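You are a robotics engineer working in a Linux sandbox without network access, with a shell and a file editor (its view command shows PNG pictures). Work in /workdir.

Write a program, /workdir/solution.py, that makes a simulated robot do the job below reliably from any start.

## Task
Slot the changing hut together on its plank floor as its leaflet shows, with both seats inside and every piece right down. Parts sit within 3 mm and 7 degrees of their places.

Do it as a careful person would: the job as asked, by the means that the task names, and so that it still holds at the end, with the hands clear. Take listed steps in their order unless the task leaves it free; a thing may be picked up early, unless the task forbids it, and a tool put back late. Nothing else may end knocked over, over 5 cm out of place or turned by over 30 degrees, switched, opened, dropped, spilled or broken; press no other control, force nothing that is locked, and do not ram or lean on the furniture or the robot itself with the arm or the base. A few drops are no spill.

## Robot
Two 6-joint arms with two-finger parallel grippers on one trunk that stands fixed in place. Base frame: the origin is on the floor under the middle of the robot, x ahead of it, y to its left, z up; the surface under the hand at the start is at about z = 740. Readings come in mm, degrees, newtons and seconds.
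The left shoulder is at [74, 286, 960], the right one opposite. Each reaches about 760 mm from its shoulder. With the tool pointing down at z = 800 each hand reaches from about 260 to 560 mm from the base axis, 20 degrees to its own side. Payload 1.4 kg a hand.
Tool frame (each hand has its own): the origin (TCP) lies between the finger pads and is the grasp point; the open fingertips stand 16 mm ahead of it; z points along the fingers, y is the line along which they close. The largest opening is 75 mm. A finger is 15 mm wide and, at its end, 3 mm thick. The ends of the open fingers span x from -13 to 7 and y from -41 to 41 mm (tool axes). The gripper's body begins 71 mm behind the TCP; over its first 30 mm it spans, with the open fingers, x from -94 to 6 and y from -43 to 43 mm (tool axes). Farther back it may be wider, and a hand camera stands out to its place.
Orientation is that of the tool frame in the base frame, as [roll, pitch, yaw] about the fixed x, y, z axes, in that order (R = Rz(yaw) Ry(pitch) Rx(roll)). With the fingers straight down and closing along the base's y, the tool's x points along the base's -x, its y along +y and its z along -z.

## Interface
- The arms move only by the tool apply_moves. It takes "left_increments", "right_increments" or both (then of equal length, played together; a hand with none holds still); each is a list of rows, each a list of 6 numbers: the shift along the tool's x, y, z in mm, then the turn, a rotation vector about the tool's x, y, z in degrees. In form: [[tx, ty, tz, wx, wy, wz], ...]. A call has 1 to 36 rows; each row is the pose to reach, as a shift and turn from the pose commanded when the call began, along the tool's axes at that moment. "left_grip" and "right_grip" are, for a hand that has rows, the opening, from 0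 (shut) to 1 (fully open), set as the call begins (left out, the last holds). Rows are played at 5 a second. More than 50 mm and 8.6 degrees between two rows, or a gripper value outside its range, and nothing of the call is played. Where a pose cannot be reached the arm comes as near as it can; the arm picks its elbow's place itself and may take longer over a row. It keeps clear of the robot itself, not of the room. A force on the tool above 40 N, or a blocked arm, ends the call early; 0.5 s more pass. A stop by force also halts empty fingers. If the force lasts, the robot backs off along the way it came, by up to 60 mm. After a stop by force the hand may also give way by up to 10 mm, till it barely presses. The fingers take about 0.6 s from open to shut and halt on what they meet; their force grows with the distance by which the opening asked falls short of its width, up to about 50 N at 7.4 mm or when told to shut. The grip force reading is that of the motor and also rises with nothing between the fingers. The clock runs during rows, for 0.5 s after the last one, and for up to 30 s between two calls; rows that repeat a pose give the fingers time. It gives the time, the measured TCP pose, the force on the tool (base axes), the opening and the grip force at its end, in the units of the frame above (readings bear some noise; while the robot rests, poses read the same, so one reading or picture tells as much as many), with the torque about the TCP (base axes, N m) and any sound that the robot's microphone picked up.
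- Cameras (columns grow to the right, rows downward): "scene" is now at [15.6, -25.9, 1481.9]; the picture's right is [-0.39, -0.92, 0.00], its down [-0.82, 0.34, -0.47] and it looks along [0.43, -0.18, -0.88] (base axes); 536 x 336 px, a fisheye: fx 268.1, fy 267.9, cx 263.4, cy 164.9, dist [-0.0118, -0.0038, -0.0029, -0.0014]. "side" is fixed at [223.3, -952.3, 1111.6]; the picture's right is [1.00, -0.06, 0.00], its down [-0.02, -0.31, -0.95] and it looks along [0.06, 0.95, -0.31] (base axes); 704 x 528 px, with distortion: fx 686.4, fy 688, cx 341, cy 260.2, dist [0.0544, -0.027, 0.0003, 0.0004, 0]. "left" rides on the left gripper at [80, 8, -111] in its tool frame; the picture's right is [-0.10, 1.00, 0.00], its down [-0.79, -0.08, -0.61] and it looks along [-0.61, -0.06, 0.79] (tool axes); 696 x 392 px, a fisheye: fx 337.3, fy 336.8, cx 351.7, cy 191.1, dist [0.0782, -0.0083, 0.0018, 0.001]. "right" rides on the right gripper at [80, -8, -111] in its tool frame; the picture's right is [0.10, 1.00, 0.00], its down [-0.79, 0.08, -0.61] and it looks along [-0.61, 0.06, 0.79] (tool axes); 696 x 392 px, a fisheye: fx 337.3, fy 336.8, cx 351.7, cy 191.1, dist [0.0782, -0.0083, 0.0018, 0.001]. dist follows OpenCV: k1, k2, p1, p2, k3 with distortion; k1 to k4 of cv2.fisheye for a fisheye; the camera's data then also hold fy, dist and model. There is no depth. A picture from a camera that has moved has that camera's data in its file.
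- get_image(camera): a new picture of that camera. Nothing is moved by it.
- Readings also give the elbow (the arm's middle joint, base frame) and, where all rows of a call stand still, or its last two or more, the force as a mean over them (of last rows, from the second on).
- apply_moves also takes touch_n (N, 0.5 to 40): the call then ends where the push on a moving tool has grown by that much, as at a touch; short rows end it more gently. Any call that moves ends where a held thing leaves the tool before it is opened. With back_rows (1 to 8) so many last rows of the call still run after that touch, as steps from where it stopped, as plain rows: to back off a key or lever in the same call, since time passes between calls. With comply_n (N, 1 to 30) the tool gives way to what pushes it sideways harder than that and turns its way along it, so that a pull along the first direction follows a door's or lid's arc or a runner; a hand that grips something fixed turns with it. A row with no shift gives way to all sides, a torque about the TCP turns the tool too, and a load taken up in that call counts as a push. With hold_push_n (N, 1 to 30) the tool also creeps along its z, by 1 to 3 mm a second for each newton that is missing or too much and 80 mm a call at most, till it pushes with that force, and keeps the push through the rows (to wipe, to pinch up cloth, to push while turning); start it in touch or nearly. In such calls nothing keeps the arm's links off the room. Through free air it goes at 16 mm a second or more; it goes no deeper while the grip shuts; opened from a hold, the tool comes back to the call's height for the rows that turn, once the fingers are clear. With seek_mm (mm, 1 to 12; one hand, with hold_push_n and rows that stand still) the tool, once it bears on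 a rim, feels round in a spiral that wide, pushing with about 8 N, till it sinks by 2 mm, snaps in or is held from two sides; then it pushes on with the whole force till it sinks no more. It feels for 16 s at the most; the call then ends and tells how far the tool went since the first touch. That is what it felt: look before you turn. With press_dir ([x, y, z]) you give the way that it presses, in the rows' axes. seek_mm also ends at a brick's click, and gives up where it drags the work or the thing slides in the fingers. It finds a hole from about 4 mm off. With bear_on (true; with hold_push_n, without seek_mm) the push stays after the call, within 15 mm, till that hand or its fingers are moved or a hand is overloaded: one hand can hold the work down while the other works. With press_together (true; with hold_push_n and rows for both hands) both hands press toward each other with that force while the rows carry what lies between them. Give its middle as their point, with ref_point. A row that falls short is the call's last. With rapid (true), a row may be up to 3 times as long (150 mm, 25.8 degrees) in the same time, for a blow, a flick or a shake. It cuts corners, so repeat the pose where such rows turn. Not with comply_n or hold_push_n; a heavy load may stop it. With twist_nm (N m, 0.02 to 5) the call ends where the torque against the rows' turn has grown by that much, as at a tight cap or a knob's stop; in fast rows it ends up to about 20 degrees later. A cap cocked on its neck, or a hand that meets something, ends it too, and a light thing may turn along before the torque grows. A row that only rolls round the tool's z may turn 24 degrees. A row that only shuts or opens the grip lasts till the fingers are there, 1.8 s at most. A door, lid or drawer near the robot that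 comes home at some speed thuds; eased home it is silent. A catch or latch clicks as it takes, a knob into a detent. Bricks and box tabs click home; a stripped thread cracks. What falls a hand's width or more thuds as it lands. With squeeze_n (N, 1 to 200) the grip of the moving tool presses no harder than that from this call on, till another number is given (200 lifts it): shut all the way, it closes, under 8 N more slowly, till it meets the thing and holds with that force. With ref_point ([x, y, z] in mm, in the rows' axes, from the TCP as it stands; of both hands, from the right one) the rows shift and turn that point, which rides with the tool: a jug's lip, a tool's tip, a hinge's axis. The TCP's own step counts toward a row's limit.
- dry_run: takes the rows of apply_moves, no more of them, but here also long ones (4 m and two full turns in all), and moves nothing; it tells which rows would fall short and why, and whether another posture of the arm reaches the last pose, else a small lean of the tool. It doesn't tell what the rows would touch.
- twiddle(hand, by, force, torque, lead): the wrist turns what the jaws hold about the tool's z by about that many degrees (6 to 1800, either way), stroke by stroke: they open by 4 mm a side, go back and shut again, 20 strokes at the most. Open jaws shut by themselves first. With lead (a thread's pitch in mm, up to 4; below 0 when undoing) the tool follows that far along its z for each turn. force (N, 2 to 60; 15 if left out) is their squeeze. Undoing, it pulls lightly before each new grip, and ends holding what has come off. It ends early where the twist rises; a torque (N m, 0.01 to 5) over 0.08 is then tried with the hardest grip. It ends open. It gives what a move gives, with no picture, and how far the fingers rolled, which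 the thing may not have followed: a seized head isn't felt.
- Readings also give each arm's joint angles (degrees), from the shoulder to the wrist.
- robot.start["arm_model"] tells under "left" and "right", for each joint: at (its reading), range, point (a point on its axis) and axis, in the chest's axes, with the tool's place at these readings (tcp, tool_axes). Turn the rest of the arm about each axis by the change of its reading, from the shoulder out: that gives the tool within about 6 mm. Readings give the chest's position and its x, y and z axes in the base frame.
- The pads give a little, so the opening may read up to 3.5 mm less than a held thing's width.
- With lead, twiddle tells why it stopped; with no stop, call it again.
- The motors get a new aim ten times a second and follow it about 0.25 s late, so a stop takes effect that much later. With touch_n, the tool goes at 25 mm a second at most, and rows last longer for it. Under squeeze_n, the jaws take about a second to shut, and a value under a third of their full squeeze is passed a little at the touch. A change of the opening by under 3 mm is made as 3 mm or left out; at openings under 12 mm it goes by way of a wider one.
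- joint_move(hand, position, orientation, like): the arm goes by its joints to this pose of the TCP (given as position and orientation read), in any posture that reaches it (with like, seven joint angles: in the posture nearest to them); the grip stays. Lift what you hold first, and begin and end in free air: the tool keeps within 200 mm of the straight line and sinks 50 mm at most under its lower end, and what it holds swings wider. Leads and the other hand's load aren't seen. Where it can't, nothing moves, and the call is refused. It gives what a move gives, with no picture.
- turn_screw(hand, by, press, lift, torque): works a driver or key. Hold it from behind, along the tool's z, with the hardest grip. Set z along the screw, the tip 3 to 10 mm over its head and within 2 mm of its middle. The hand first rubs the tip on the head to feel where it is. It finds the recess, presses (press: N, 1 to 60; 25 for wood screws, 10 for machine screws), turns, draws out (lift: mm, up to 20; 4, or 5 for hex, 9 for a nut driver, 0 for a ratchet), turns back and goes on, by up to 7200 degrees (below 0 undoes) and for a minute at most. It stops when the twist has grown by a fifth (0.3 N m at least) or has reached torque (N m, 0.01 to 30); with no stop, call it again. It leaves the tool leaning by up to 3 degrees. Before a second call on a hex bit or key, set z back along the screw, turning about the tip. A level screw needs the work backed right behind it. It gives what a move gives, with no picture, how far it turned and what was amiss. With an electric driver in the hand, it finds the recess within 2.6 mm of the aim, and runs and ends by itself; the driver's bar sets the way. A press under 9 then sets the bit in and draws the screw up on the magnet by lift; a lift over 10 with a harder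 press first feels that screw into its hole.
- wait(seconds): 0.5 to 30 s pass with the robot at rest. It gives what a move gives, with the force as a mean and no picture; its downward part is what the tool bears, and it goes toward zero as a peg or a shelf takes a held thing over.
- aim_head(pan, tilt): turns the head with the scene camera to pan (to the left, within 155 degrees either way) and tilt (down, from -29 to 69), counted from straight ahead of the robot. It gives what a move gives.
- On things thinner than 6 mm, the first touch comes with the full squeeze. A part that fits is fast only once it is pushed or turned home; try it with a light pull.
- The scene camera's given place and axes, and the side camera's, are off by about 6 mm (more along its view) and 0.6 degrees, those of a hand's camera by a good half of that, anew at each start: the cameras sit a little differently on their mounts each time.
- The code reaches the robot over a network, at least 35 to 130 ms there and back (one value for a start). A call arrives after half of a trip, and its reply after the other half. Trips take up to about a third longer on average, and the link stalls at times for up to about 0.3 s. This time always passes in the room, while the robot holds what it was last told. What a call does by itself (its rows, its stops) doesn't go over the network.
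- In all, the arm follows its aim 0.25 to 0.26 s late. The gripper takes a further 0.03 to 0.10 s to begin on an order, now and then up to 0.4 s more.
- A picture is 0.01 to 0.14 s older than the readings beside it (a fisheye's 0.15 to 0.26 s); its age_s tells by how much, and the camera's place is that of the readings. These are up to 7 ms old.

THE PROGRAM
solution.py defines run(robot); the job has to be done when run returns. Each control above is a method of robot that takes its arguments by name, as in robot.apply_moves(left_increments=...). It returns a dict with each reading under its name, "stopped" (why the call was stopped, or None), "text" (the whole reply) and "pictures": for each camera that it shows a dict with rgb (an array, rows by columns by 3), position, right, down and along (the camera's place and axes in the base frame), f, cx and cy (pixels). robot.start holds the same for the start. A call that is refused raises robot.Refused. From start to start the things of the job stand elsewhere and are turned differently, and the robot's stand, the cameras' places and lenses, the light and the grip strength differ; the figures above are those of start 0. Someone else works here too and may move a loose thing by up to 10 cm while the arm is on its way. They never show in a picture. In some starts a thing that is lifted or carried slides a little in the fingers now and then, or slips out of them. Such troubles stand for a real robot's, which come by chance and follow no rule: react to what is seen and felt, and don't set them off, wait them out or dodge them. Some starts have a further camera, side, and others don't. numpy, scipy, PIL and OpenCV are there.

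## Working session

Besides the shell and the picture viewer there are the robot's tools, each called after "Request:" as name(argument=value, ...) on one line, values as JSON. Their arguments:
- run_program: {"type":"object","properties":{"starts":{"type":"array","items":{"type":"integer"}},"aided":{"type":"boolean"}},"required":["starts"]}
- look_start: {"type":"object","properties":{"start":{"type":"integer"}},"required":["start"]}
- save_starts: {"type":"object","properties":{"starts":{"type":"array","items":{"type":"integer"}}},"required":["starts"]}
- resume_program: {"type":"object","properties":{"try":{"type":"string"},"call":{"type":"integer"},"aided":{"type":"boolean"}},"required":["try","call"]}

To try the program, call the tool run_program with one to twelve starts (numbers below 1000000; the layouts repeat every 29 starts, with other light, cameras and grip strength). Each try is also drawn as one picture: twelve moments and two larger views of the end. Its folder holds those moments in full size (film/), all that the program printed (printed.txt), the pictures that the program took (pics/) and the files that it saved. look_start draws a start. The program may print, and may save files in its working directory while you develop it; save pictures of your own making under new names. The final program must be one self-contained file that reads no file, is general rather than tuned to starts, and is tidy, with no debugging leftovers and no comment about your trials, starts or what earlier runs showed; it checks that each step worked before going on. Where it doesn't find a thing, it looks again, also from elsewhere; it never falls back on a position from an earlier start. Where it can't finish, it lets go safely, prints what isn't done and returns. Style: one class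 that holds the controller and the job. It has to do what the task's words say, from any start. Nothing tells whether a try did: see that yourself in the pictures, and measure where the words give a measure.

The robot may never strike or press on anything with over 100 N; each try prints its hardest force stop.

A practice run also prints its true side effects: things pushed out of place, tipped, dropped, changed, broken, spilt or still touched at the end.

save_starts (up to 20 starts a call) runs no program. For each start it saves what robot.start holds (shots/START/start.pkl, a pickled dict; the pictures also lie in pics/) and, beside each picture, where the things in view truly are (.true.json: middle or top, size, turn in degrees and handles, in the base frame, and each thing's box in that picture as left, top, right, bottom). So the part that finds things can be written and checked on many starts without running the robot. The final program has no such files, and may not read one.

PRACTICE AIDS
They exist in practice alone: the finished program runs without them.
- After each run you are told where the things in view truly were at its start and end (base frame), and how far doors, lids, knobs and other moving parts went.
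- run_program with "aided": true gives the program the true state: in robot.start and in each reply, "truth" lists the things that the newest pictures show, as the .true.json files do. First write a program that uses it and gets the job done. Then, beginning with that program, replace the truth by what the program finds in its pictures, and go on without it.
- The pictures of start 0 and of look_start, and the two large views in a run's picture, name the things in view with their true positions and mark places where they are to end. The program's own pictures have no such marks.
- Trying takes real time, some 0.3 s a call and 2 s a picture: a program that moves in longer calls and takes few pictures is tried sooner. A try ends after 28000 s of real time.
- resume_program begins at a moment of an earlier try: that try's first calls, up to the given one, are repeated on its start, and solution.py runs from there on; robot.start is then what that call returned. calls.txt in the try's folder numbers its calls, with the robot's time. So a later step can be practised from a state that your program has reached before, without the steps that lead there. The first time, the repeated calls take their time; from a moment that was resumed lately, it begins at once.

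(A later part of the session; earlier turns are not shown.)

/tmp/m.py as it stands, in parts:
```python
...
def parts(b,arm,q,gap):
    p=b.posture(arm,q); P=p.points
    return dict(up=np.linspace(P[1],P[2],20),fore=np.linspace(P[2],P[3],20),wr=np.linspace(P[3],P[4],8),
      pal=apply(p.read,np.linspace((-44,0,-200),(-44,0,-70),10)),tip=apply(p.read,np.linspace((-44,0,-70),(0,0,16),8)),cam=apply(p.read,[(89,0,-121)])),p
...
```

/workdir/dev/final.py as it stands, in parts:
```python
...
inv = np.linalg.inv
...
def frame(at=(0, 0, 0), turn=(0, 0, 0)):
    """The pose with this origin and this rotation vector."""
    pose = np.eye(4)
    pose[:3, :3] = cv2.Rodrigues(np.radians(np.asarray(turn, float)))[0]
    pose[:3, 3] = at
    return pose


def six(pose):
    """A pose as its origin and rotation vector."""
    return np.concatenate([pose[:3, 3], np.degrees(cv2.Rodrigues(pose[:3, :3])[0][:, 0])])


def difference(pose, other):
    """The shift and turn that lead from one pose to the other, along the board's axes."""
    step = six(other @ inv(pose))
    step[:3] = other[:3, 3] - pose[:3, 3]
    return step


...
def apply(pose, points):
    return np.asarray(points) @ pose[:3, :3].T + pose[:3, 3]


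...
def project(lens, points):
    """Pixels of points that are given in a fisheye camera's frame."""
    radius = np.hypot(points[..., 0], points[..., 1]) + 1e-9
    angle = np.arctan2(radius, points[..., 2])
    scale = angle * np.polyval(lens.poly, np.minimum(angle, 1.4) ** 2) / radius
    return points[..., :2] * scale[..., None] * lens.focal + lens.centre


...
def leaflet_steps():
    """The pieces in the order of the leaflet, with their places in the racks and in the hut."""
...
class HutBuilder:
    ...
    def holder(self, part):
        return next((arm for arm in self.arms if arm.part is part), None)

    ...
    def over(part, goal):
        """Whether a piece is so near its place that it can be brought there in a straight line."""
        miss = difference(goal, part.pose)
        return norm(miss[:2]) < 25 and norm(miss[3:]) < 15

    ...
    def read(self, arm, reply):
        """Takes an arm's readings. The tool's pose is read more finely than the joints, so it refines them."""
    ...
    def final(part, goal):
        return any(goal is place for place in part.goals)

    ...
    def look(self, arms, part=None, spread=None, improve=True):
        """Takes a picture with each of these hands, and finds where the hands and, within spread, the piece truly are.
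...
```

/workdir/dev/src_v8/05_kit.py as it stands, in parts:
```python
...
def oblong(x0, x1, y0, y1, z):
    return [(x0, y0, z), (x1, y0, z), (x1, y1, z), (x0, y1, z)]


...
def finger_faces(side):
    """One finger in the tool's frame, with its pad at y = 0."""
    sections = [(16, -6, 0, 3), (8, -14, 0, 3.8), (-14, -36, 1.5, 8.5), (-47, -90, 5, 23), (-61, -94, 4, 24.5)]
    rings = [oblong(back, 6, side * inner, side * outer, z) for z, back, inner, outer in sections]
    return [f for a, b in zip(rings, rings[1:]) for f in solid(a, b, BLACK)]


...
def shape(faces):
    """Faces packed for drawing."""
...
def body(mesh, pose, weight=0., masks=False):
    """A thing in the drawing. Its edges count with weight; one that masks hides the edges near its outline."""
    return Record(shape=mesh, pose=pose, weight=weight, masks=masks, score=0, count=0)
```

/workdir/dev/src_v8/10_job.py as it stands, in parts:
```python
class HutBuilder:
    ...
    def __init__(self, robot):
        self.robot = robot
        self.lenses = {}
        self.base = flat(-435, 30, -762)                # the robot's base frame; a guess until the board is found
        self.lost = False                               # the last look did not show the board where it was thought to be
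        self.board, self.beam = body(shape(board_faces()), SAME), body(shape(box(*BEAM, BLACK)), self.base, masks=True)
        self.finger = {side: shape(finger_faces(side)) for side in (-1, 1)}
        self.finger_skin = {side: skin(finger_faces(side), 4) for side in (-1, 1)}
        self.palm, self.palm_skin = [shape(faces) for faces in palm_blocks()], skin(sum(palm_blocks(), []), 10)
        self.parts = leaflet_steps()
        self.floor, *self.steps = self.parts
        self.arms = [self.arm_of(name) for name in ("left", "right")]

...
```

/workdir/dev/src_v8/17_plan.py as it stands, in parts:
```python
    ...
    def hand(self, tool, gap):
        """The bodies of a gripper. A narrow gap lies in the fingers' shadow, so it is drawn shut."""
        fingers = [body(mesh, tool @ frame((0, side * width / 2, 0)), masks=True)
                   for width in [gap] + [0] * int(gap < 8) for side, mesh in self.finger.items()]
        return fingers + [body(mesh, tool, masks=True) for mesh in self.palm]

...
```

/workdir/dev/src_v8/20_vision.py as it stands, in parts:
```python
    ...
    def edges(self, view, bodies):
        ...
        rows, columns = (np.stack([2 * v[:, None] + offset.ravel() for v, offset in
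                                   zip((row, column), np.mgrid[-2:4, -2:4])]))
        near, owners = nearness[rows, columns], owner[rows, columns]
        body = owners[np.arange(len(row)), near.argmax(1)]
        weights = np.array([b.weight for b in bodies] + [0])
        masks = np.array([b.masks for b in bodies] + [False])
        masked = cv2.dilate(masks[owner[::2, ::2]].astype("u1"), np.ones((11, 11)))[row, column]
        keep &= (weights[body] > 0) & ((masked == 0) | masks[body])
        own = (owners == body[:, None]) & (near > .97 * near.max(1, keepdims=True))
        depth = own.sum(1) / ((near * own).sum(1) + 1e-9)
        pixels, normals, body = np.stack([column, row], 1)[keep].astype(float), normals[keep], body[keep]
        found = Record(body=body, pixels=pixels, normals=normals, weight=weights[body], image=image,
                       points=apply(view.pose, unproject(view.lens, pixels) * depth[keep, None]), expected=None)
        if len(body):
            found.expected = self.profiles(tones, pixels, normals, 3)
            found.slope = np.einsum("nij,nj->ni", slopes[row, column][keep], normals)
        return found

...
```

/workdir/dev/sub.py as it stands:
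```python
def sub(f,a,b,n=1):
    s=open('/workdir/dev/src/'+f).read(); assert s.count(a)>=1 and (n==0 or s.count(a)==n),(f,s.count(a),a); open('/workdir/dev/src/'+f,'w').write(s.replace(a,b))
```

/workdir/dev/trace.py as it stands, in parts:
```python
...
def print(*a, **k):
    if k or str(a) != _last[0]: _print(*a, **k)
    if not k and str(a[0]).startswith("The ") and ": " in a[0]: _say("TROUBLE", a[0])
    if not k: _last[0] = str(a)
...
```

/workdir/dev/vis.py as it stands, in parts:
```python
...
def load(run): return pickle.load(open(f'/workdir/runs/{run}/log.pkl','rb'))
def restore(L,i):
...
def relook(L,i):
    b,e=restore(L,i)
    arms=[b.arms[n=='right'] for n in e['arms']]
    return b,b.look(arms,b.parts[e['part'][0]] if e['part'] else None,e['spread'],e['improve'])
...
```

View /tmp/v.png

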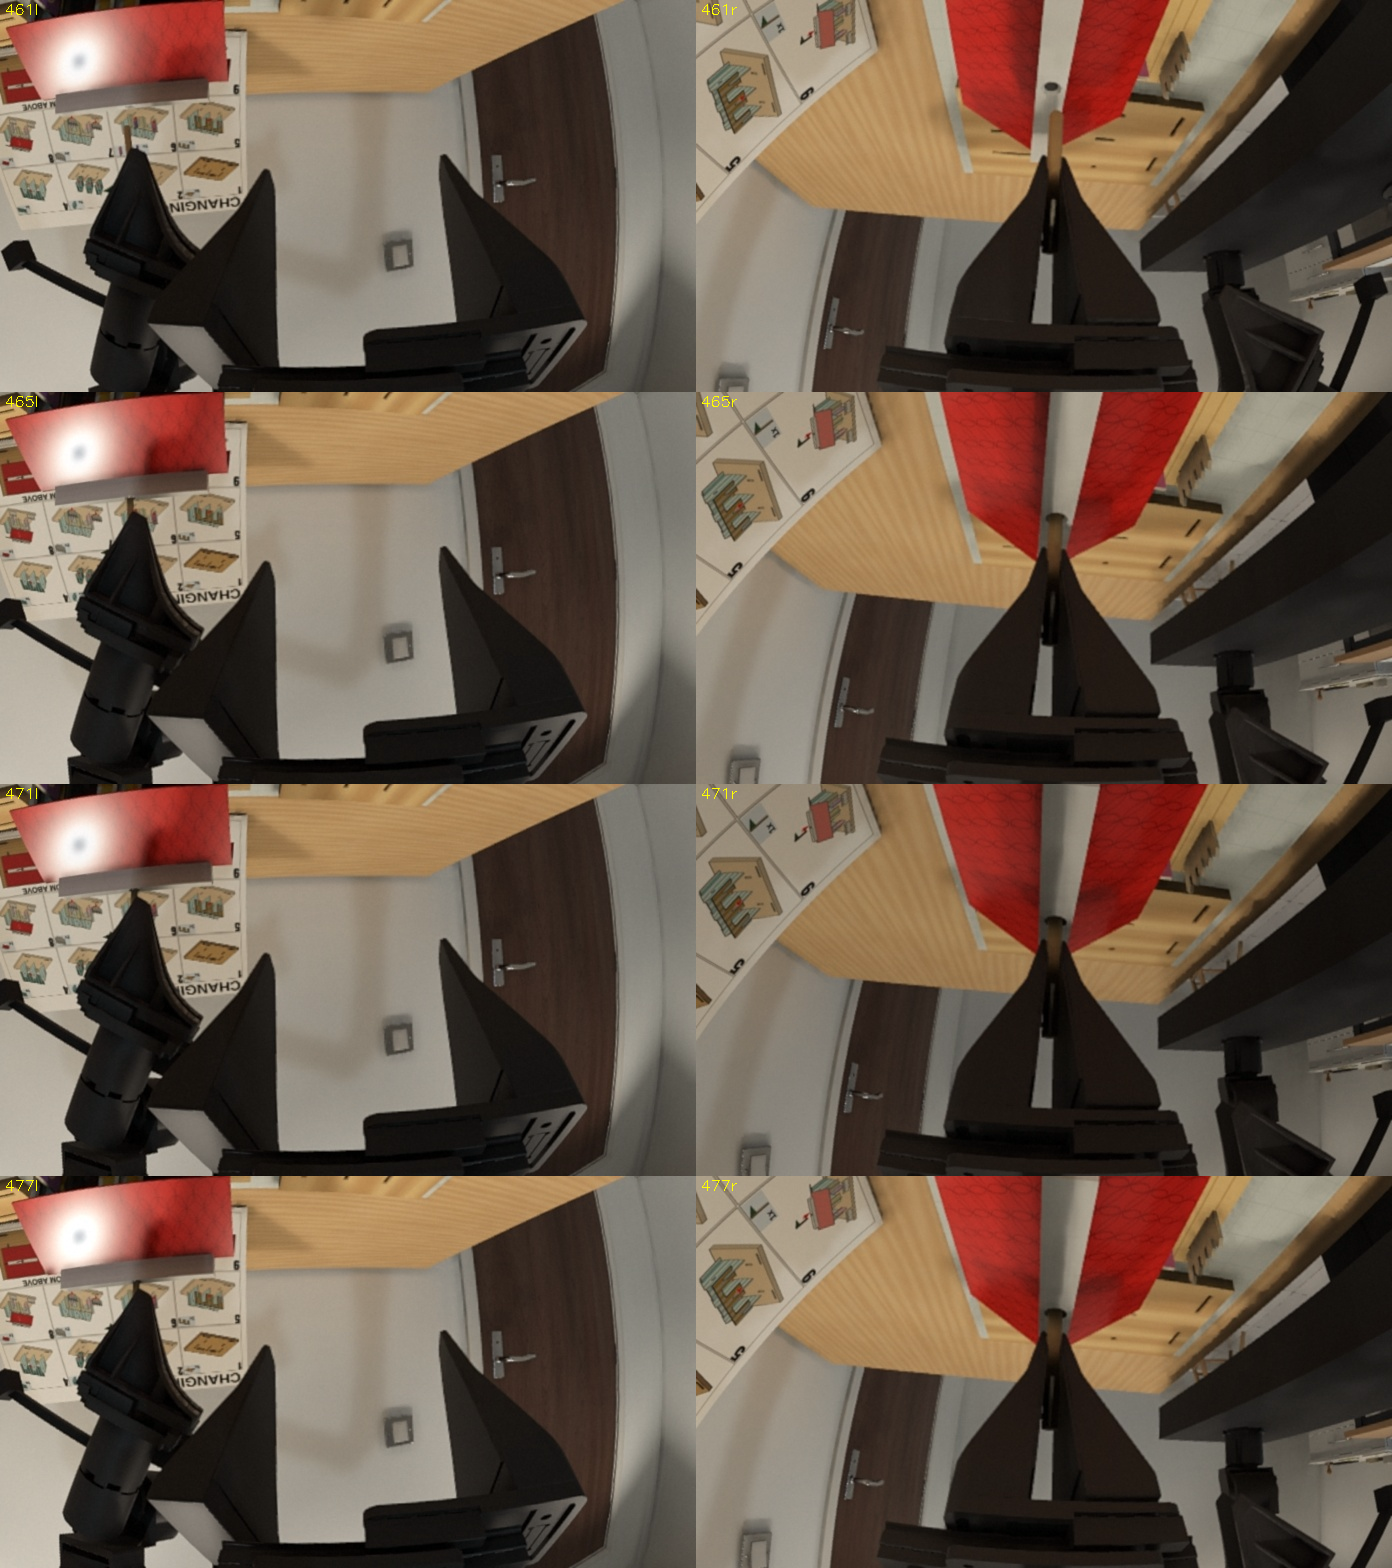

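```bash
cd /workdir; python3 dev/vis.py 029_start62 468r:270,70,446,270 474r:270,70,446,270 474l:50,60,226,160 501l:50,20,290,200 501r 505r:250,100,490,235 -d 2>&1 | tail -3
```

```text
(no output)
```

View /tmp/v.png

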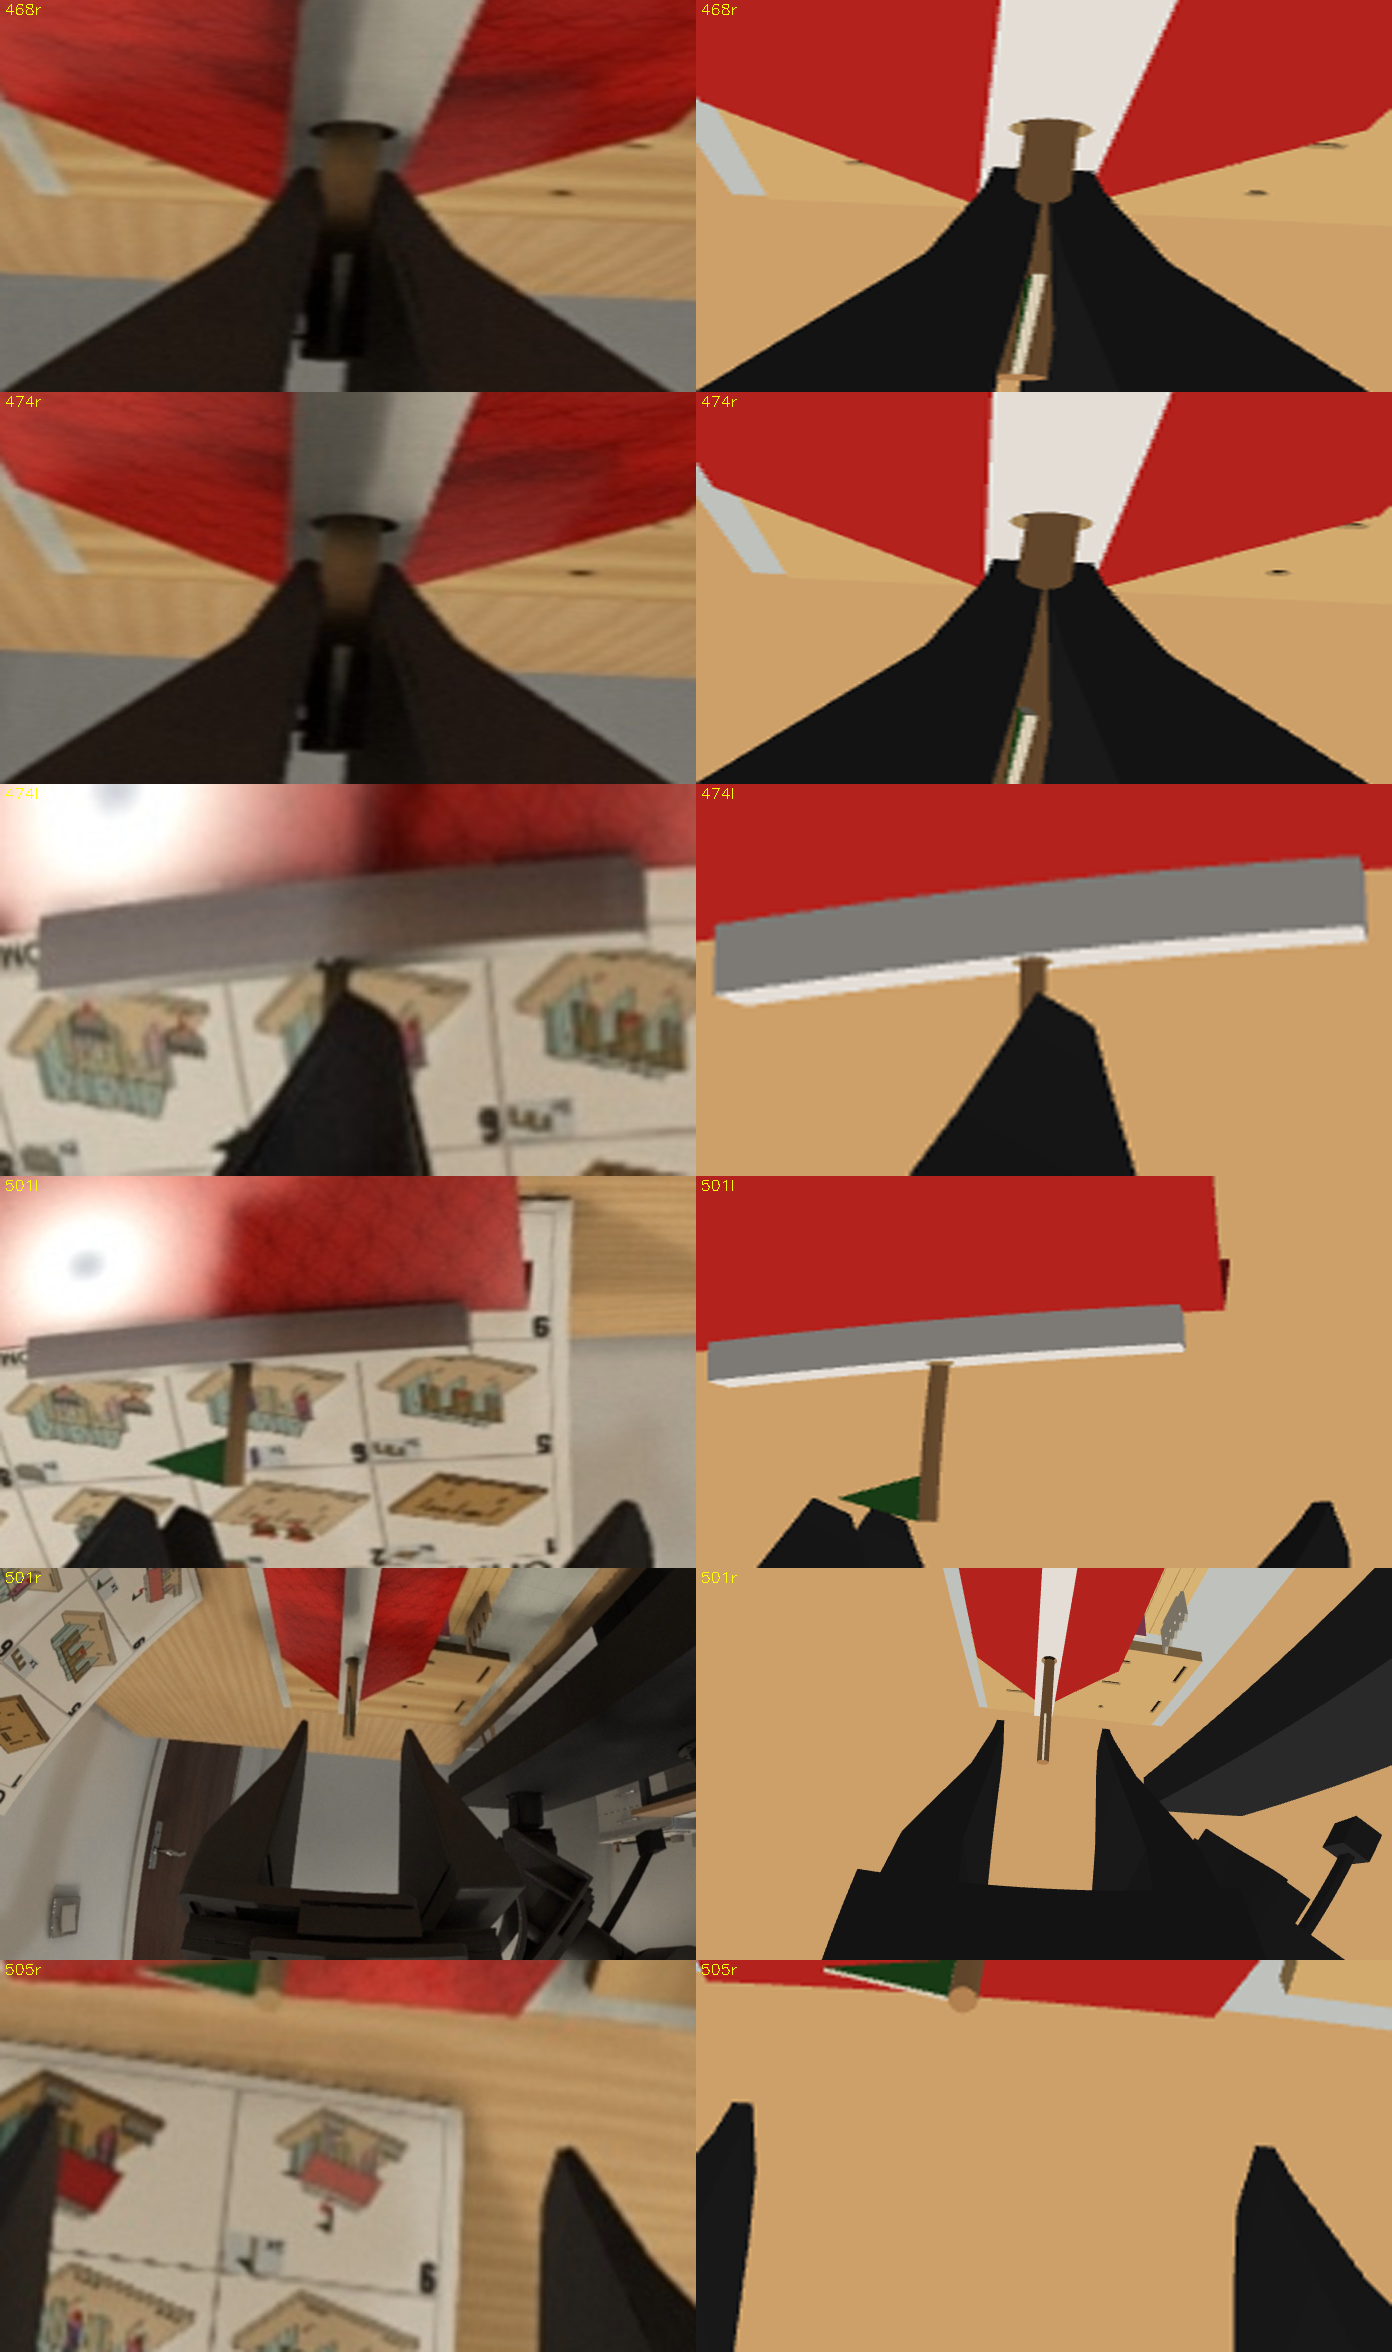

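```bash
cd /workdir; for s in 68 75 64 72 66 70 88 61 78; do echo "== $s"; awk '/PLAN.* flag.*final=True/{p=1} p' runs/029_start$s/trace.txt | grep -E "PLAN|TROUBLE|FIND|DONE|centre|moved \[.*togoal" | grep -v -E "togoal \[.*-(4[789]|5[01])\.[0-9]" | sed -E 's/^\[ *([0-9]+)\|[ 0-9]*\]/\1/; s/  +/ /g; s/\[ /[/g; s/ ([lr]\??) ([0-9.\/,R]+) \[[^]]*\]/ \1/g; s/-0\.0/0/g; s/\b0\.0\b/0/g; s/\b0\././g' | cut -c1-150 | grep -v "togoal \[-2[0-9][0-9]"; done
```

```text
== 68
1347 PLAN c475 flag right final=True cost .7 w6 from [-56.3 286.4 26.7] y87 p41 r2 to [30.2 -.4 151.1] y90 p37 r-0 (1.7s)
1421 centre
1434 look#452 c530 l r | .62/121 moved [-.4 -.2 1.1 0 1.9 -.7] togoal [.7 0 10.5 .4 2.1 -.3]
1443 FIND flag
1450 look#456 c534 r | .90/60 moved [-1.4 -6.2 -3.1 1.8 .8 -4.4] togoal [-.6 -5.8 7.4 2.1 3.0 -4.8]
1450 TROUBLE The flag: it does not sit right.
1450 PLAN c534 flag right final=True cost 0 w6 from [24.2 .1 157.9] y86 p30 r-2 to [31.5 1.7 150.7] y90 p27 r-0 (1.9s)
1458 look#459 c537 r | .36/56 moved [.1 .2 0 0 0 0] togoal [-.6 -5.8 7.4 2.1 3.0 -4.8]
1596 centre
1615 look#543 c661 l r | .89/89 moved [.7 .4 -2.5 -.2 -.3 3.1] togoal [-.3 -.1 -.2 .1 .7 3.3]
1623 FIND flag
1629 look#547 c665 r | .96/51 moved [.4 -2.3 .7 -.6 -1.2 -3.4] togoal [.4 -1.9 .5 -.5 -.4 -.1]
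1629 DONE flag 368 floor [.9 .7 0 0 0 0]
== 75
1044 PLAN c383 flag left final=True cost 0 w6 from [-55.0 292.7 24.9] y90 p21 r0 to [30.4 -.8 151.2] y-90 p23 r0 (4.5s)
1099 centre
1116 look#363 c424 r l | .99/75 moved [-.4 .2 -1.4 -.8 2.5 .8] togoal [-.9 -.2 -.1 -.7 3.2 .8]
1122 FIND flag
1134 look#368 c429 r | .98/51 moved [-.1 -.3 .5 -.2 -.3 2.6] togoal [-.9 -.7 .5 -.9 2.9 3.4]
1134 TROUBLE The flag: it does not sit right.
1134 DONE flag 90 floor [.3 .2 0 0 0 -.3]
== 64
1186 PLAN c434 flag left final=True cost 0 w6 from [-55.0 292.7 24.9] y90 p21 r0 to [29.9 .2 151.0] y-90 p23 r0 (2.1s)
1266 centre
1301 look#430 c510 r l | .66/117 moved [-.7 .5 .3 -.5 4.7 4.1] togoal [-2.2 .1 11.8 -.4 .8 4.1]
1310 FIND flag
1322 look#435 c515 r | .86/57 moved [.9 -6.0 -3.7 3.4 2.2 -.2] togoal [-.9 -5.6 8.1 2.9 3.1 3.8]
1322 TROUBLE The flag: it does not sit right.
1322 PLAN c515 flag right final=True cost 0 w6 from [22.4 -4.5 159.5] y95 p30 r-4 to [29.9 -3.0 151.6] y90 p27 r-0 (1.6s)
1331 look#438 c518 r | .38/61 moved [.2 .3 0 0 0 -.1] togoal [-.9 -5.6 8.1 2.9 3.1 3.8]
1376 centre
1390 look#465 c557 l r | .96/89 moved [-.5 .6 -4.1 -1.2 3.5 -.4] togoal [-.3 0 -.4 -.7 3.2 -.5]
1397 FIND flag
1404 look#469 c561 r | 1.00/54 moved [.3 -2.5 .8 -1.6 -.3 -1.3] togoal [-.1 -2.2 .5 -2.3 2.9 -1.8]
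1404 DONE flag 217 floor [.2 -.6 0 0 0 -.1]
== 72
1231 PLAN c432 flag left final=True cost 1.3 w6 from [-55.0 292.7 24.9] y90 p41 r0 to [30.6 -2.1 150.9] y-90 p43 r-0 (3.3s)
1298 centre
1308 look#405 c468 r l | .94/104 moved [-1.3 -.3 2.2 -.2 5.3 -2.6] togoal [-1.7 -.2 -1.6 -.4 2.5 -2.5]
1318 FIND flag
1331 look#410 c473 r | .90/48 moved [1.4 .6 .4 -.9 .8 -3.1] togoal [-.7 .3 -1.3 -1.4 3.3 -5.6]
1331 TROUBLE The flag: it does not sit right.
1331 PLAN c473 flag right final=True cost 2.0 w6 from [31.4 -3.5 149.7] y81 p60 r3 to [30.3 -2.0 151.2] y90 p57 r-0 (2.3s)
1341 look#413 c476 r | .94/49 moved [-.1 .3 .1 1.3 -.1 -.3] togoal [-.8 .2 -1.2 -.1 3.1 -5.9]
1396 centre
1436 look#455 c540 l r | .61/114 moved [.2 -.2 1.4 -.6 .4 .4] togoal [.7 -.1 13.7 1.1 2.5 .6]
1443 FIND flag
1450 look#459 c544 r | .41/44 moved [.6 .2 0 0 0 0] togoal [.7 -.1 13.7 1.1 2.5 .6]
1463 look#463 c548 l | .37/63 moved [.2 0 0 0 0 0] togoal [.7 -.1 13.7 1.1 2.5 .6]
1476 look#467 c552 r | .89/47 moved [.4 -.1 -11.0 1.5 4.7 -1.7] togoal [.2 .1 2.7 2.5 7.2 -1.2]
1476 TROUBLE The flag: it does not sit right.
1476 PLAN c552 flag left final=True cost 1.7 w6 from [29.0 -8.0 153.6] y-94 p41 r3 to [30.6 -2.9 151.3] y-90 p48 r-0 (1.4s)
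1492 look#471 c556 l | .90/52 moved [-.3 .6 0 -1.5 0 .1] togoal [.2 .3 2.8 1.1 7.2 -1.1]
1523 centre
1537 look#490 c583 r l | 1.00/85 moved [-1.1 .9 -.3 1.5 5.4 -.8] togoal [-1.6 .5 -.5 1.3 3.3 -.9]
1547 FIND flag
1561 look#495 c588 r | .91/45 moved [.6 -1.2 -.2 -.5 -.1 -2.0] togoal [-1.0 -.3 -.7 .7 3.2 -2.9]
1561 DONE flag 330 floor [1.3 -2.7 0 0 0 0]
== 66
1369 PLAN c474 flag left final=True cost 0 w6 from [-55.0 292.7 24.9] y90 p21 r0 to [29.8 -.3 151.4] y-90 p23 r-0 (1.7s)
1441 centre
1467 look#461 c527 r l | 1.00/83 moved [.1 -.1 -.5 1.4 1.6 2.5] togoal [-1.7 .7 -.5 1.3 .9 2.5]
1477 FIND flag
1490 look#466 c532 r | .91/45 moved [1.4 -2.5 .2 -2.0 -.9 .8] togoal [-.2 -1.6 -.4 -.7 -.1 3.3]
1490 TROUBLE The flag: it does not sit right.
1490 DONE flag 121 floor [.2 -.3 0 0 0 0]
== 70
1108 PLAN c413 flag left final=True cost 2.3 w6 from [-53.8 287.6 25.4] y-36 p53 r-3 to [29.3 -3.2 151.2] y-90 p58 r0 (1.5s)
1168 TROUBLE The flag: the roof has moved.
1188 centre
1211 look#403 c470 r l | .98/96 moved [.3 0 -.5 .1 3.3 -.4] togoal [-3.4 0 -2.1 0 3.8 -.3]
1220 FIND flag
1232 look#408 c475 r | .95/55 moved [1.2 -1.5 2.1 -2.1 -.1 -.9] togoal [-1.3 -2.4 -.1 -2.1 3.7 -1.2]
1232 DONE flag 204 floor [.7 -.5 0 0 0 .3]
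== 88
1435 PLAN c505 flag left final=True cost 2.3 w6 from [-53.9 286.4 25.0] y-42 p53 r-2 to [29.2 2.0 150.6] y-90 p58 r-0 (2.5s)
1492 TROUBLE The flag: the roof has moved.
1513 TROUBLE The flag: the roof has moved.
1550 look#475 c550 r l | .96/101 moved [.2 -.7 -1.3 -.5 .2 .5] togoal [.1 2.1 -.6 .1 -.1 .5]
1558 FIND flag
1564 look#479 c554 l | .77/39 moved [-1.2 -2.8 .2 -1.7 1.3 3.7] togoal [-1.1 -.7 -.4 -1.6 1.1 4.2]
1564 PLAN c554 roof right final=True cost 2.3 w14 from [27.7 -3.8 125.2] y90 p46 r0 to [30.7 2.3 126.9] y90 p45 r0 (12.0s)
1588 look#483 c558 r | .83/214 moved [-.2 1.4 .5 .2 -.6 -.5] togoal [5.3 -1.8 -1.2 .3 0 0]
1614 centre
1626 look#496 c574 l r | .66/461 moved [-.3 .5 .3 .4 -.3 .3] togoal [.3 -1.2 -.9 .4 -.5 .3]
1634 DONE roof 71 floor [.7 1.3 0 0 .2 0]
1634 PLAN c575 flag left final=True cost 2.7 w6 from [-53.9 287.0 24.6] y-36 p57 r-4 to [29.7 .8 150.9] y-90 p63 r-0 (1.9s)
1690 centre
1704 look#526 c612 r l | 1.00/90 moved [-.6 1.0 .3 2.0 2.4 -1.0] togoal [-.9 -.3 -1.1 1.7 2.3 -.7]
1711 FIND flag
1723 look#531 c617 r | .97/34 moved [.2 .7 -.2 -.7 .6 -2.4] togoal [-.8 -.2 -1.2 1.0 2.9 -3.1]
1723 DONE flag 374 floor [1.1 .7 0 0 .2 .1]
== 61
1236 PLAN c438 flag left final=True cost 2.0 w6 from [-55.9 289.6 24.8] y-38 p52 r-2 to [27.9 -1.1 150.8] y-90 p53 r-0 (1.8s)
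1286 centre
1322 look#420 c492 r l | 1.00/104 moved [-1.3 .6 .8 .9 4.3 .8] togoal [-1.9 0 -.5 .7 4.1 .5]
1332 FIND flag
1344 look#425 c497 r | 1.00/56 moved [-.6 1.4 -.7 0 .3 1.4] togoal [-1.4 1.2 -1.1 .8 4.3 1.9]
1344 DONE flag 194 floor [-1.6 .9 0 0 0 -.3]
== 78
1159 PLAN c425 flag right final=True cost 1.0 w6 from [-55.6 286.2 25.6] y83 p46 r4 to [30.2 -1.2 151.2] y90 p42 r0 (1.5s)
1224 centre
1244 look#404 c472 l r | .97/97 moved [.2 .1 -5.2 .7 .7 .5] togoal [-.3 0 -1.6 .4 3.0 .5]
1253 FIND flag
1259 look#408 c476 r | .93/55 moved [1.4 -2.3 1.8 -2.4 .4 -.4] togoal [0 -2.4 0 -2.0 3.4 .3]
1259 DONE flag 212 floor [.4 -.9 0 0 0 -.2]
```

```bash
cd /workdir; cat dev/build.sh dev/sub.py; cat > /tmp/drift.py <<'E'
import sys
exec(open('/workdir/dev/vis.py').read().split("if __name__")[0])
for run in sys.argv[1:]:
    L=load(run); out=[]
    for i,e in enumerate(L['log']):
        if e['kind']=='look' and e['part']==[13] and any(a['part']==[13] for a in e['state']['arms']):
            b,e2=restore(L,i); p=b.parts[13]; arm=b.holder(p); h=arm.hold; z=difference(p.goals[0],p.pose)[2]
            if not b.over(p,p.goals[0]): continue
            b.look([b.arms[n=='right'] for n in e['arms']],p,e['spread'],e['improve'])
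            d=six(inv(h)@arm.hold)
            out.append(f"{i} z{z:.0f} s{p.score:.2f}/{p.count} {d}")
            if len(out)>=6: break
    print(run); print("\n".join(out))
E
python3 -c "
exec(open('dev/final.py').read())
print([(i,p.name) for i,p in enumerate(leaflet_steps())])"
python3 /tmp/drift.py 029_start62 029_start68 > /tmp/d0.txt &
python3 /tmp/drift.py 029_start64 029_start72 > /tmp/d1.txt; wait; cat /tmp/d0.txt /tmp/d1.txt
```

```text
#!/bin/sh
# build.sh [dev]: concatenates the sources
cd /workdir
cat dev/src/*.py > dev/final.py
if [ "$1" = dev ]; then cat dev/final.py dev/trace.py $2 > solution.py; elif [ "$1" = final ]; then cp dev/final.py solution.py; fi
def sub(f,a,b,n=1):
    s=open('/workdir/dev/src/'+f).read(); assert s.count(a)>=1 and (n==0 or s.count(a)==n),(f,s.count(a),a); open('/workdir/dev/src/'+f,'w').write(s.replace(a,b))
[(0, 'plank floor'), (1, 'seat'), (2, 'seat'), (3, 'gable'), (4, 'gable'), (5, 'gable'), (6, 'plain wall'), (7, 'doorway wall'), (8, 'purple door'), (9, 'pink door'), (10, 'fence'), (11, 'fence'), (12, 'roof'), (13, 'flag')]
029_start62
461 z28 s0.86/74 [ 2.2 -0.4  1.6 -1.5 -3.2  1.4]
465 z6 s0.79/62 [ 0.2 -0.1  0.6  0.0 -0.1  0.6]
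468 z1 s0.73/49 [ 0.0 -0.2  3.9 -0.2 -0.7  0.4]
471 z5 s0.63/52 [-0.2 -0.1  3.6 -0.3 -0.2 -0.1]
474 z8 s0.64/50 [ 0.5 -0.0  3.0 -0.2  0.0 -0.2]
477 z12 s0.53/53 [ 0.4 -0.0  3.9 -0.1  0.5  0.1]
029_start68
428 z28 s0.68/74 [-0.9  0.5 -1.0  0.4 -0.2 -0.1]
432 z3 s0.75/60 [ 0.9  0.3  1.5  0.6 -0.3 -0.5]
435 z3 s0.65/55 [-0.2  0.1  0.4  0.1 -0.1 -0.2]
438 z6 s0.57/54 [ 0.3  0.0  1.0 -0.1  0.7  0.2]
441 z7 s0.57/58 [ 0.0 -0.1  1.3 -0.2  0.5  0.2]
444 z8 s0.59/58 [ 0.2  0.0  0.5 -0.1 -0.0  0.1]
029_start64
394 z29 s0.88/50 [-3.0  0.3  4.4 -0.1 -3.2 -0.0]
398 z6 s0.76/46 [ 0.7  0.0  1.3 -0.1 -2.7 -0.0]
401 z5 s0.70/50 [ 0.5  0.0  0.8 -0.3 -1.6 -0.0]
404 z6 s0.60/48 [ 0.3 -0.1  0.4 -0.4 -1.0 -0.0]
407 z6 s0.64/55 [ 0.2 -0.2  0.4 -0.3 -0.9 -0.0]
410 z6 s0.59/58 [-0.1 -0.1  0.7 -0.3 -1.5 -0.0]
029_start72
393 z30 s0.94/66 [-0.1  0.3  0.4  0.1 -1.4 -0.1]
397 z7 s0.92/52 [-0.3  0.1 -2.8  0.0 -2.8 -0.1]
400 z-2 s0.89/38 [ 0.8  0.0 -1.2 -0.0 -2.1 -0.1]
423 z0 s0.65/48 [-1.3  0.0  3.7  0.2  0.6 -0.1]
426 z4 s0.69/51 [-0.3 -0.1  4.4 -0.3 -0.8  0.2]
429 z5 s0.72/43 [-1.9 -0.1  4.1  0.1 -0.5 -0.1]
```

```bash
cd /workdir; cp -r dev/src dev/src_v8b; python3 - <<'E'
import sys; sys.path.insert(0,'dev')
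from sub import sub
sub('05_kit.py','''    """One finger in the tool's frame, with its pad at y = 0."""
    sections = [(16, -6, 0, 3), (8, -14, 0, 3.8), (-14, -36, 1.5, 8.5), (-47, -90, 5, 23), (-61, -94, 4, 24.5)]
    rings = [oblong(back, 6, side * inner, side * outer, z) for z, back, inner, outer in sections]
''','''    """One finger in the tool's frame, with its pad at y = 0; for side 0, the shadow between the fingers."""
    sections = [(16, -6, 0, 3), (8, -14, 0, 3.8), (-14, -36, 1.5, 8.5), (-47, -90, 5, 23), (-61, -94, 4, 24.5)]
    rings = [oblong(back, 6, side * inner if side else -outer, (side or 1) * outer, z) for z, back, inner, outer in sections]
''')
sub('10_job.py','''self.finger = {side: shape(finger_faces(side)) for side in (-1, 1)}''','''self.finger = {side: shape(finger_faces(side)) for side in (-1, 1, 0)}''')
sub('17_plan.py','''        """The bodies of a gripper. A narrow gap lies in the fingers' shadow, so it is drawn shut."""
        fingers = [body(mesh, tool @ frame((0, side * width / 2, 0)), masks=True)
                   for width in [gap] + [0] * int(gap < 8) for side, mesh in self.finger.items()]
''','''        """The bodies of a gripper. A narrow gap lies in the fingers' shadow, which hides what is in it."""
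        fingers = [body(mesh, tool @ frame((0, side * gap / 2, 0)), masks=True)
                   for side, mesh in self.finger.items() if side or gap < 8]
''')
sub('20_vision.py','''        own = (owners == body[:, None]) & (near > .97 * near.max(1, keepdims=True))
''','''        close = near > .97 * near.max(1, keepdims=True)
        keep &= ~(close & masks[owners] & (weights[owners] == 0)).any(1)        # where a finger meets its piece
        own = close & (owners == body[:, None])
''')
E
dev/build.sh; python3 /tmp/drift.py 029_start62 029_start68 > /tmp/d0.txt &
python3 /tmp/drift.py 029_start64 029_start72 > /tmp/d1.txt; wait; cat /tmp/d0.txt /tmp/d1.txt
```

```text
029_start62
461 z28 s1.00/50 [ 2.4 -0.4  1.8 -1.7 -3.9  1.1]
465 z6 s0.92/39 [ 0.9 -0.2 -1.0 -0.2 -2.3  0.2]
468 z1 s0.78/32 [-0.4 -0.1  0.7 -0.2  1.4  0.4]
471 z5 s0.71/28 [-0.3 -0.0  4.7 -0.1  1.6  0.2]
474 z8 s0.87/23 [0.2 0.0 4.8 0.1 1.7 0.1]
477 z12 s0.55/20 [ 0.7 -0.0  2.9 -0.0  0.5  0.1]
029_start68
428 z28 s0.72/54 [-0.6  0.4 -0.6 -0.1  0.1  0.0]
432 z3 s0.87/31 [ 0.8  0.2  6.3  0.2 -0.6 -0.1]
435 z3 s0.81/26 [-0.4  0.0  3.9 -0.1  0.5  0.1]
438 z6 s0.85/27 [ 0.0 -0.1  3.8 -0.5  0.7  0.3]
441 z7 s0.83/24 [-0.3 -0.1  5.2 -0.3  0.2  0.1]
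444 z8 s0.83/24 [ 0.3 -0.1  5.9 -0.3  0.1  0.2]
029_start64
394 z29 s0.97/35 [-3.5  0.3  4.9  0.1 -0.7 -0.0]
398 z6 s0.92/24 [-0.8  0.2  4.2  0.1  1.1 -0.0]
401 z5 s0.93/27 [-0.7 -0.0  3.8  0.1  0.7 -0.0]
404 z6 s0.87/23 [-0.5 -0.0  2.4  0.1  0.8  0.0]
407 z6 s0.80/25 [-0.4 -0.3  2.0  0.0  0.9  0.1]
410 z6 s0.83/24 [-1.0 -0.1  2.6  0.1  1.1  0.1]
029_start72
393 z30 s0.92/61 [-0.4  0.3  0.7  0.1 -0.5 -0.0]
397 z7 s1.00/40 [-0.4  0.1 -2.8  0.0 -2.7 -0.1]
400 z-2 s1.00/27 [ 0.9  0.0 -1.3  0.0 -2.3 -0.1]
423 z0 s0.92/25 [-1.1 -0.0  3.0 -0.0 -0.1  0.0]
426 z4 s0.96/23 [-0.9 -0.1  2.8 -0.0  0.4 -0.0]
429 z5 s1.00/19 [-2.4 -0.2  2.3 -0.0  0.6  0.0]
```

```bash
cd /workdir; python3 - <<'E'
import sys; sys.path.insert(0,'dev')
from sub import sub
sub('20_vision.py','''        keep &= ~(close & masks[owners] & (weights[owners] == 0)).any(1)        # where a finger meets its piece
''','''        keep &= ~(masks[body] & (close & (owners != body[:, None])).any(1))
''')
E
dev/build.sh; python3 /tmp/drift.py 029_start62 029_start68 > /tmp/d0.txt &
python3 /tmp/drift.py 029_start64 029_start72 > /tmp/d1.txt; wait; cat /tmp/d0.txt /tmp/d1.txt
```

```text
029_start62
461 z28 s1.00/50 [ 2.4 -0.4  1.8 -1.7 -3.9  1.1]
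465 z6 s0.82/34 [ 0.3 -0.1 -1.0 -0.2 -0.8  0.2]
468 z1 s0.86/22 [ 1.0 -0.1 -0.6 -0.2 -0.7  0.3]
471 z5 s0.76/21 [-0.5  0.1  2.5  0.0  1.1  0.1]
474 z8 s0.94/16 [ 0.3  0.1  1.6  0.1  0.0 -0.0]
477 z12 s0.71/17 [0.3 0.0 2.8 0.0 1.1 0.1]
029_start68
428 z28 s0.72/54 [-0.6  0.4 -0.6 -0.1  0.1  0.0]
432 z3 s0.93/29 [ 0.8  0.1  6.4  0.1 -0.5 -0.1]
435 z3 s0.83/23 [ 0.1  0.1  2.9 -0.1 -0.2  0.1]
438 z6 s0.83/24 [ 0.0 -0.1  3.6 -0.3  0.6  0.2]
441 z7 s0.83/24 [-0.4 -0.1  4.3 -0.3  0.2  0.2]
444 z8 s0.87/23 [ 0.0 -0.1  4.6 -0.4  0.8  0.3]
029_start64
394 z29 s0.97/35 [-3.5  0.3  4.9  0.1 -0.7 -0.0]
398 z6 s0.87/15 [-0.3  0.2  4.9  0.1  0.3 -0.0]
401 z5 s0.86/14 [-0.0  0.1  5.0  0.1 -0.0 -0.0]
404 z6 s0.71/14 [ 0.6 -0.2  1.1 -0.0  0.0  0.0]
407 z6 s0.67/12 [-0.0 -0.0  0.0  0.0  0.0  0.0]
410 z6 s0.71/14 [-0.2 -0.3  2.9 -0.1  0.3  0.0]
029_start72
393 z30 s0.92/61 [-0.4  0.3  0.7  0.1 -0.5 -0.0]
397 z7 s1.00/37 [ 0.1  0.1 -3.1  0.0 -3.4 -0.1]
400 z-2 s1.00/24 [ 1.1  0.0 -1.5  0.0 -2.6 -0.0]
423 z0 s1.00/23 [-1.0 -0.0  0.2 -0.0 -0.3 -0.0]
426 z4 s1.00/21 [-0.6 -0.1  0.3 -0.0 -0.1 -0.0]
429 z5 s1.00/17 [-2.3 -0.2  0.1 -0.1  0.5 -0.0]
```

```bash
cd /workdir; python3 - <<'E'
exec(open('/workdir/dev/vis.py').read().split("if __name__")[0])
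rows=[]
for run,i in (('029_start64',394),('029_start62',461),('029_start68',428),('029_start72',393)):
    L=load(run); b,views=relook(L,i); p=b.parts[13]; row=[]
    for v in views:
        c=project(v.lens,apply(inv(v.pose),apply(p.pose,(0,0,20)))).astype(int)
        x0,y0=np.clip(c-50,0,(596,292))
        for im in v.rgb,v.drawing:
            row.append(cv2.resize(im[y0:y0+100,x0:x0+100],(350,350),interpolation=cv2.INTER_CUBIC))
    rows.append(np.hstack(row))
cv2.imwrite('/tmp/v.png',np.vstack(rows)[...,::-1])
E
```

```text
(no output)
```

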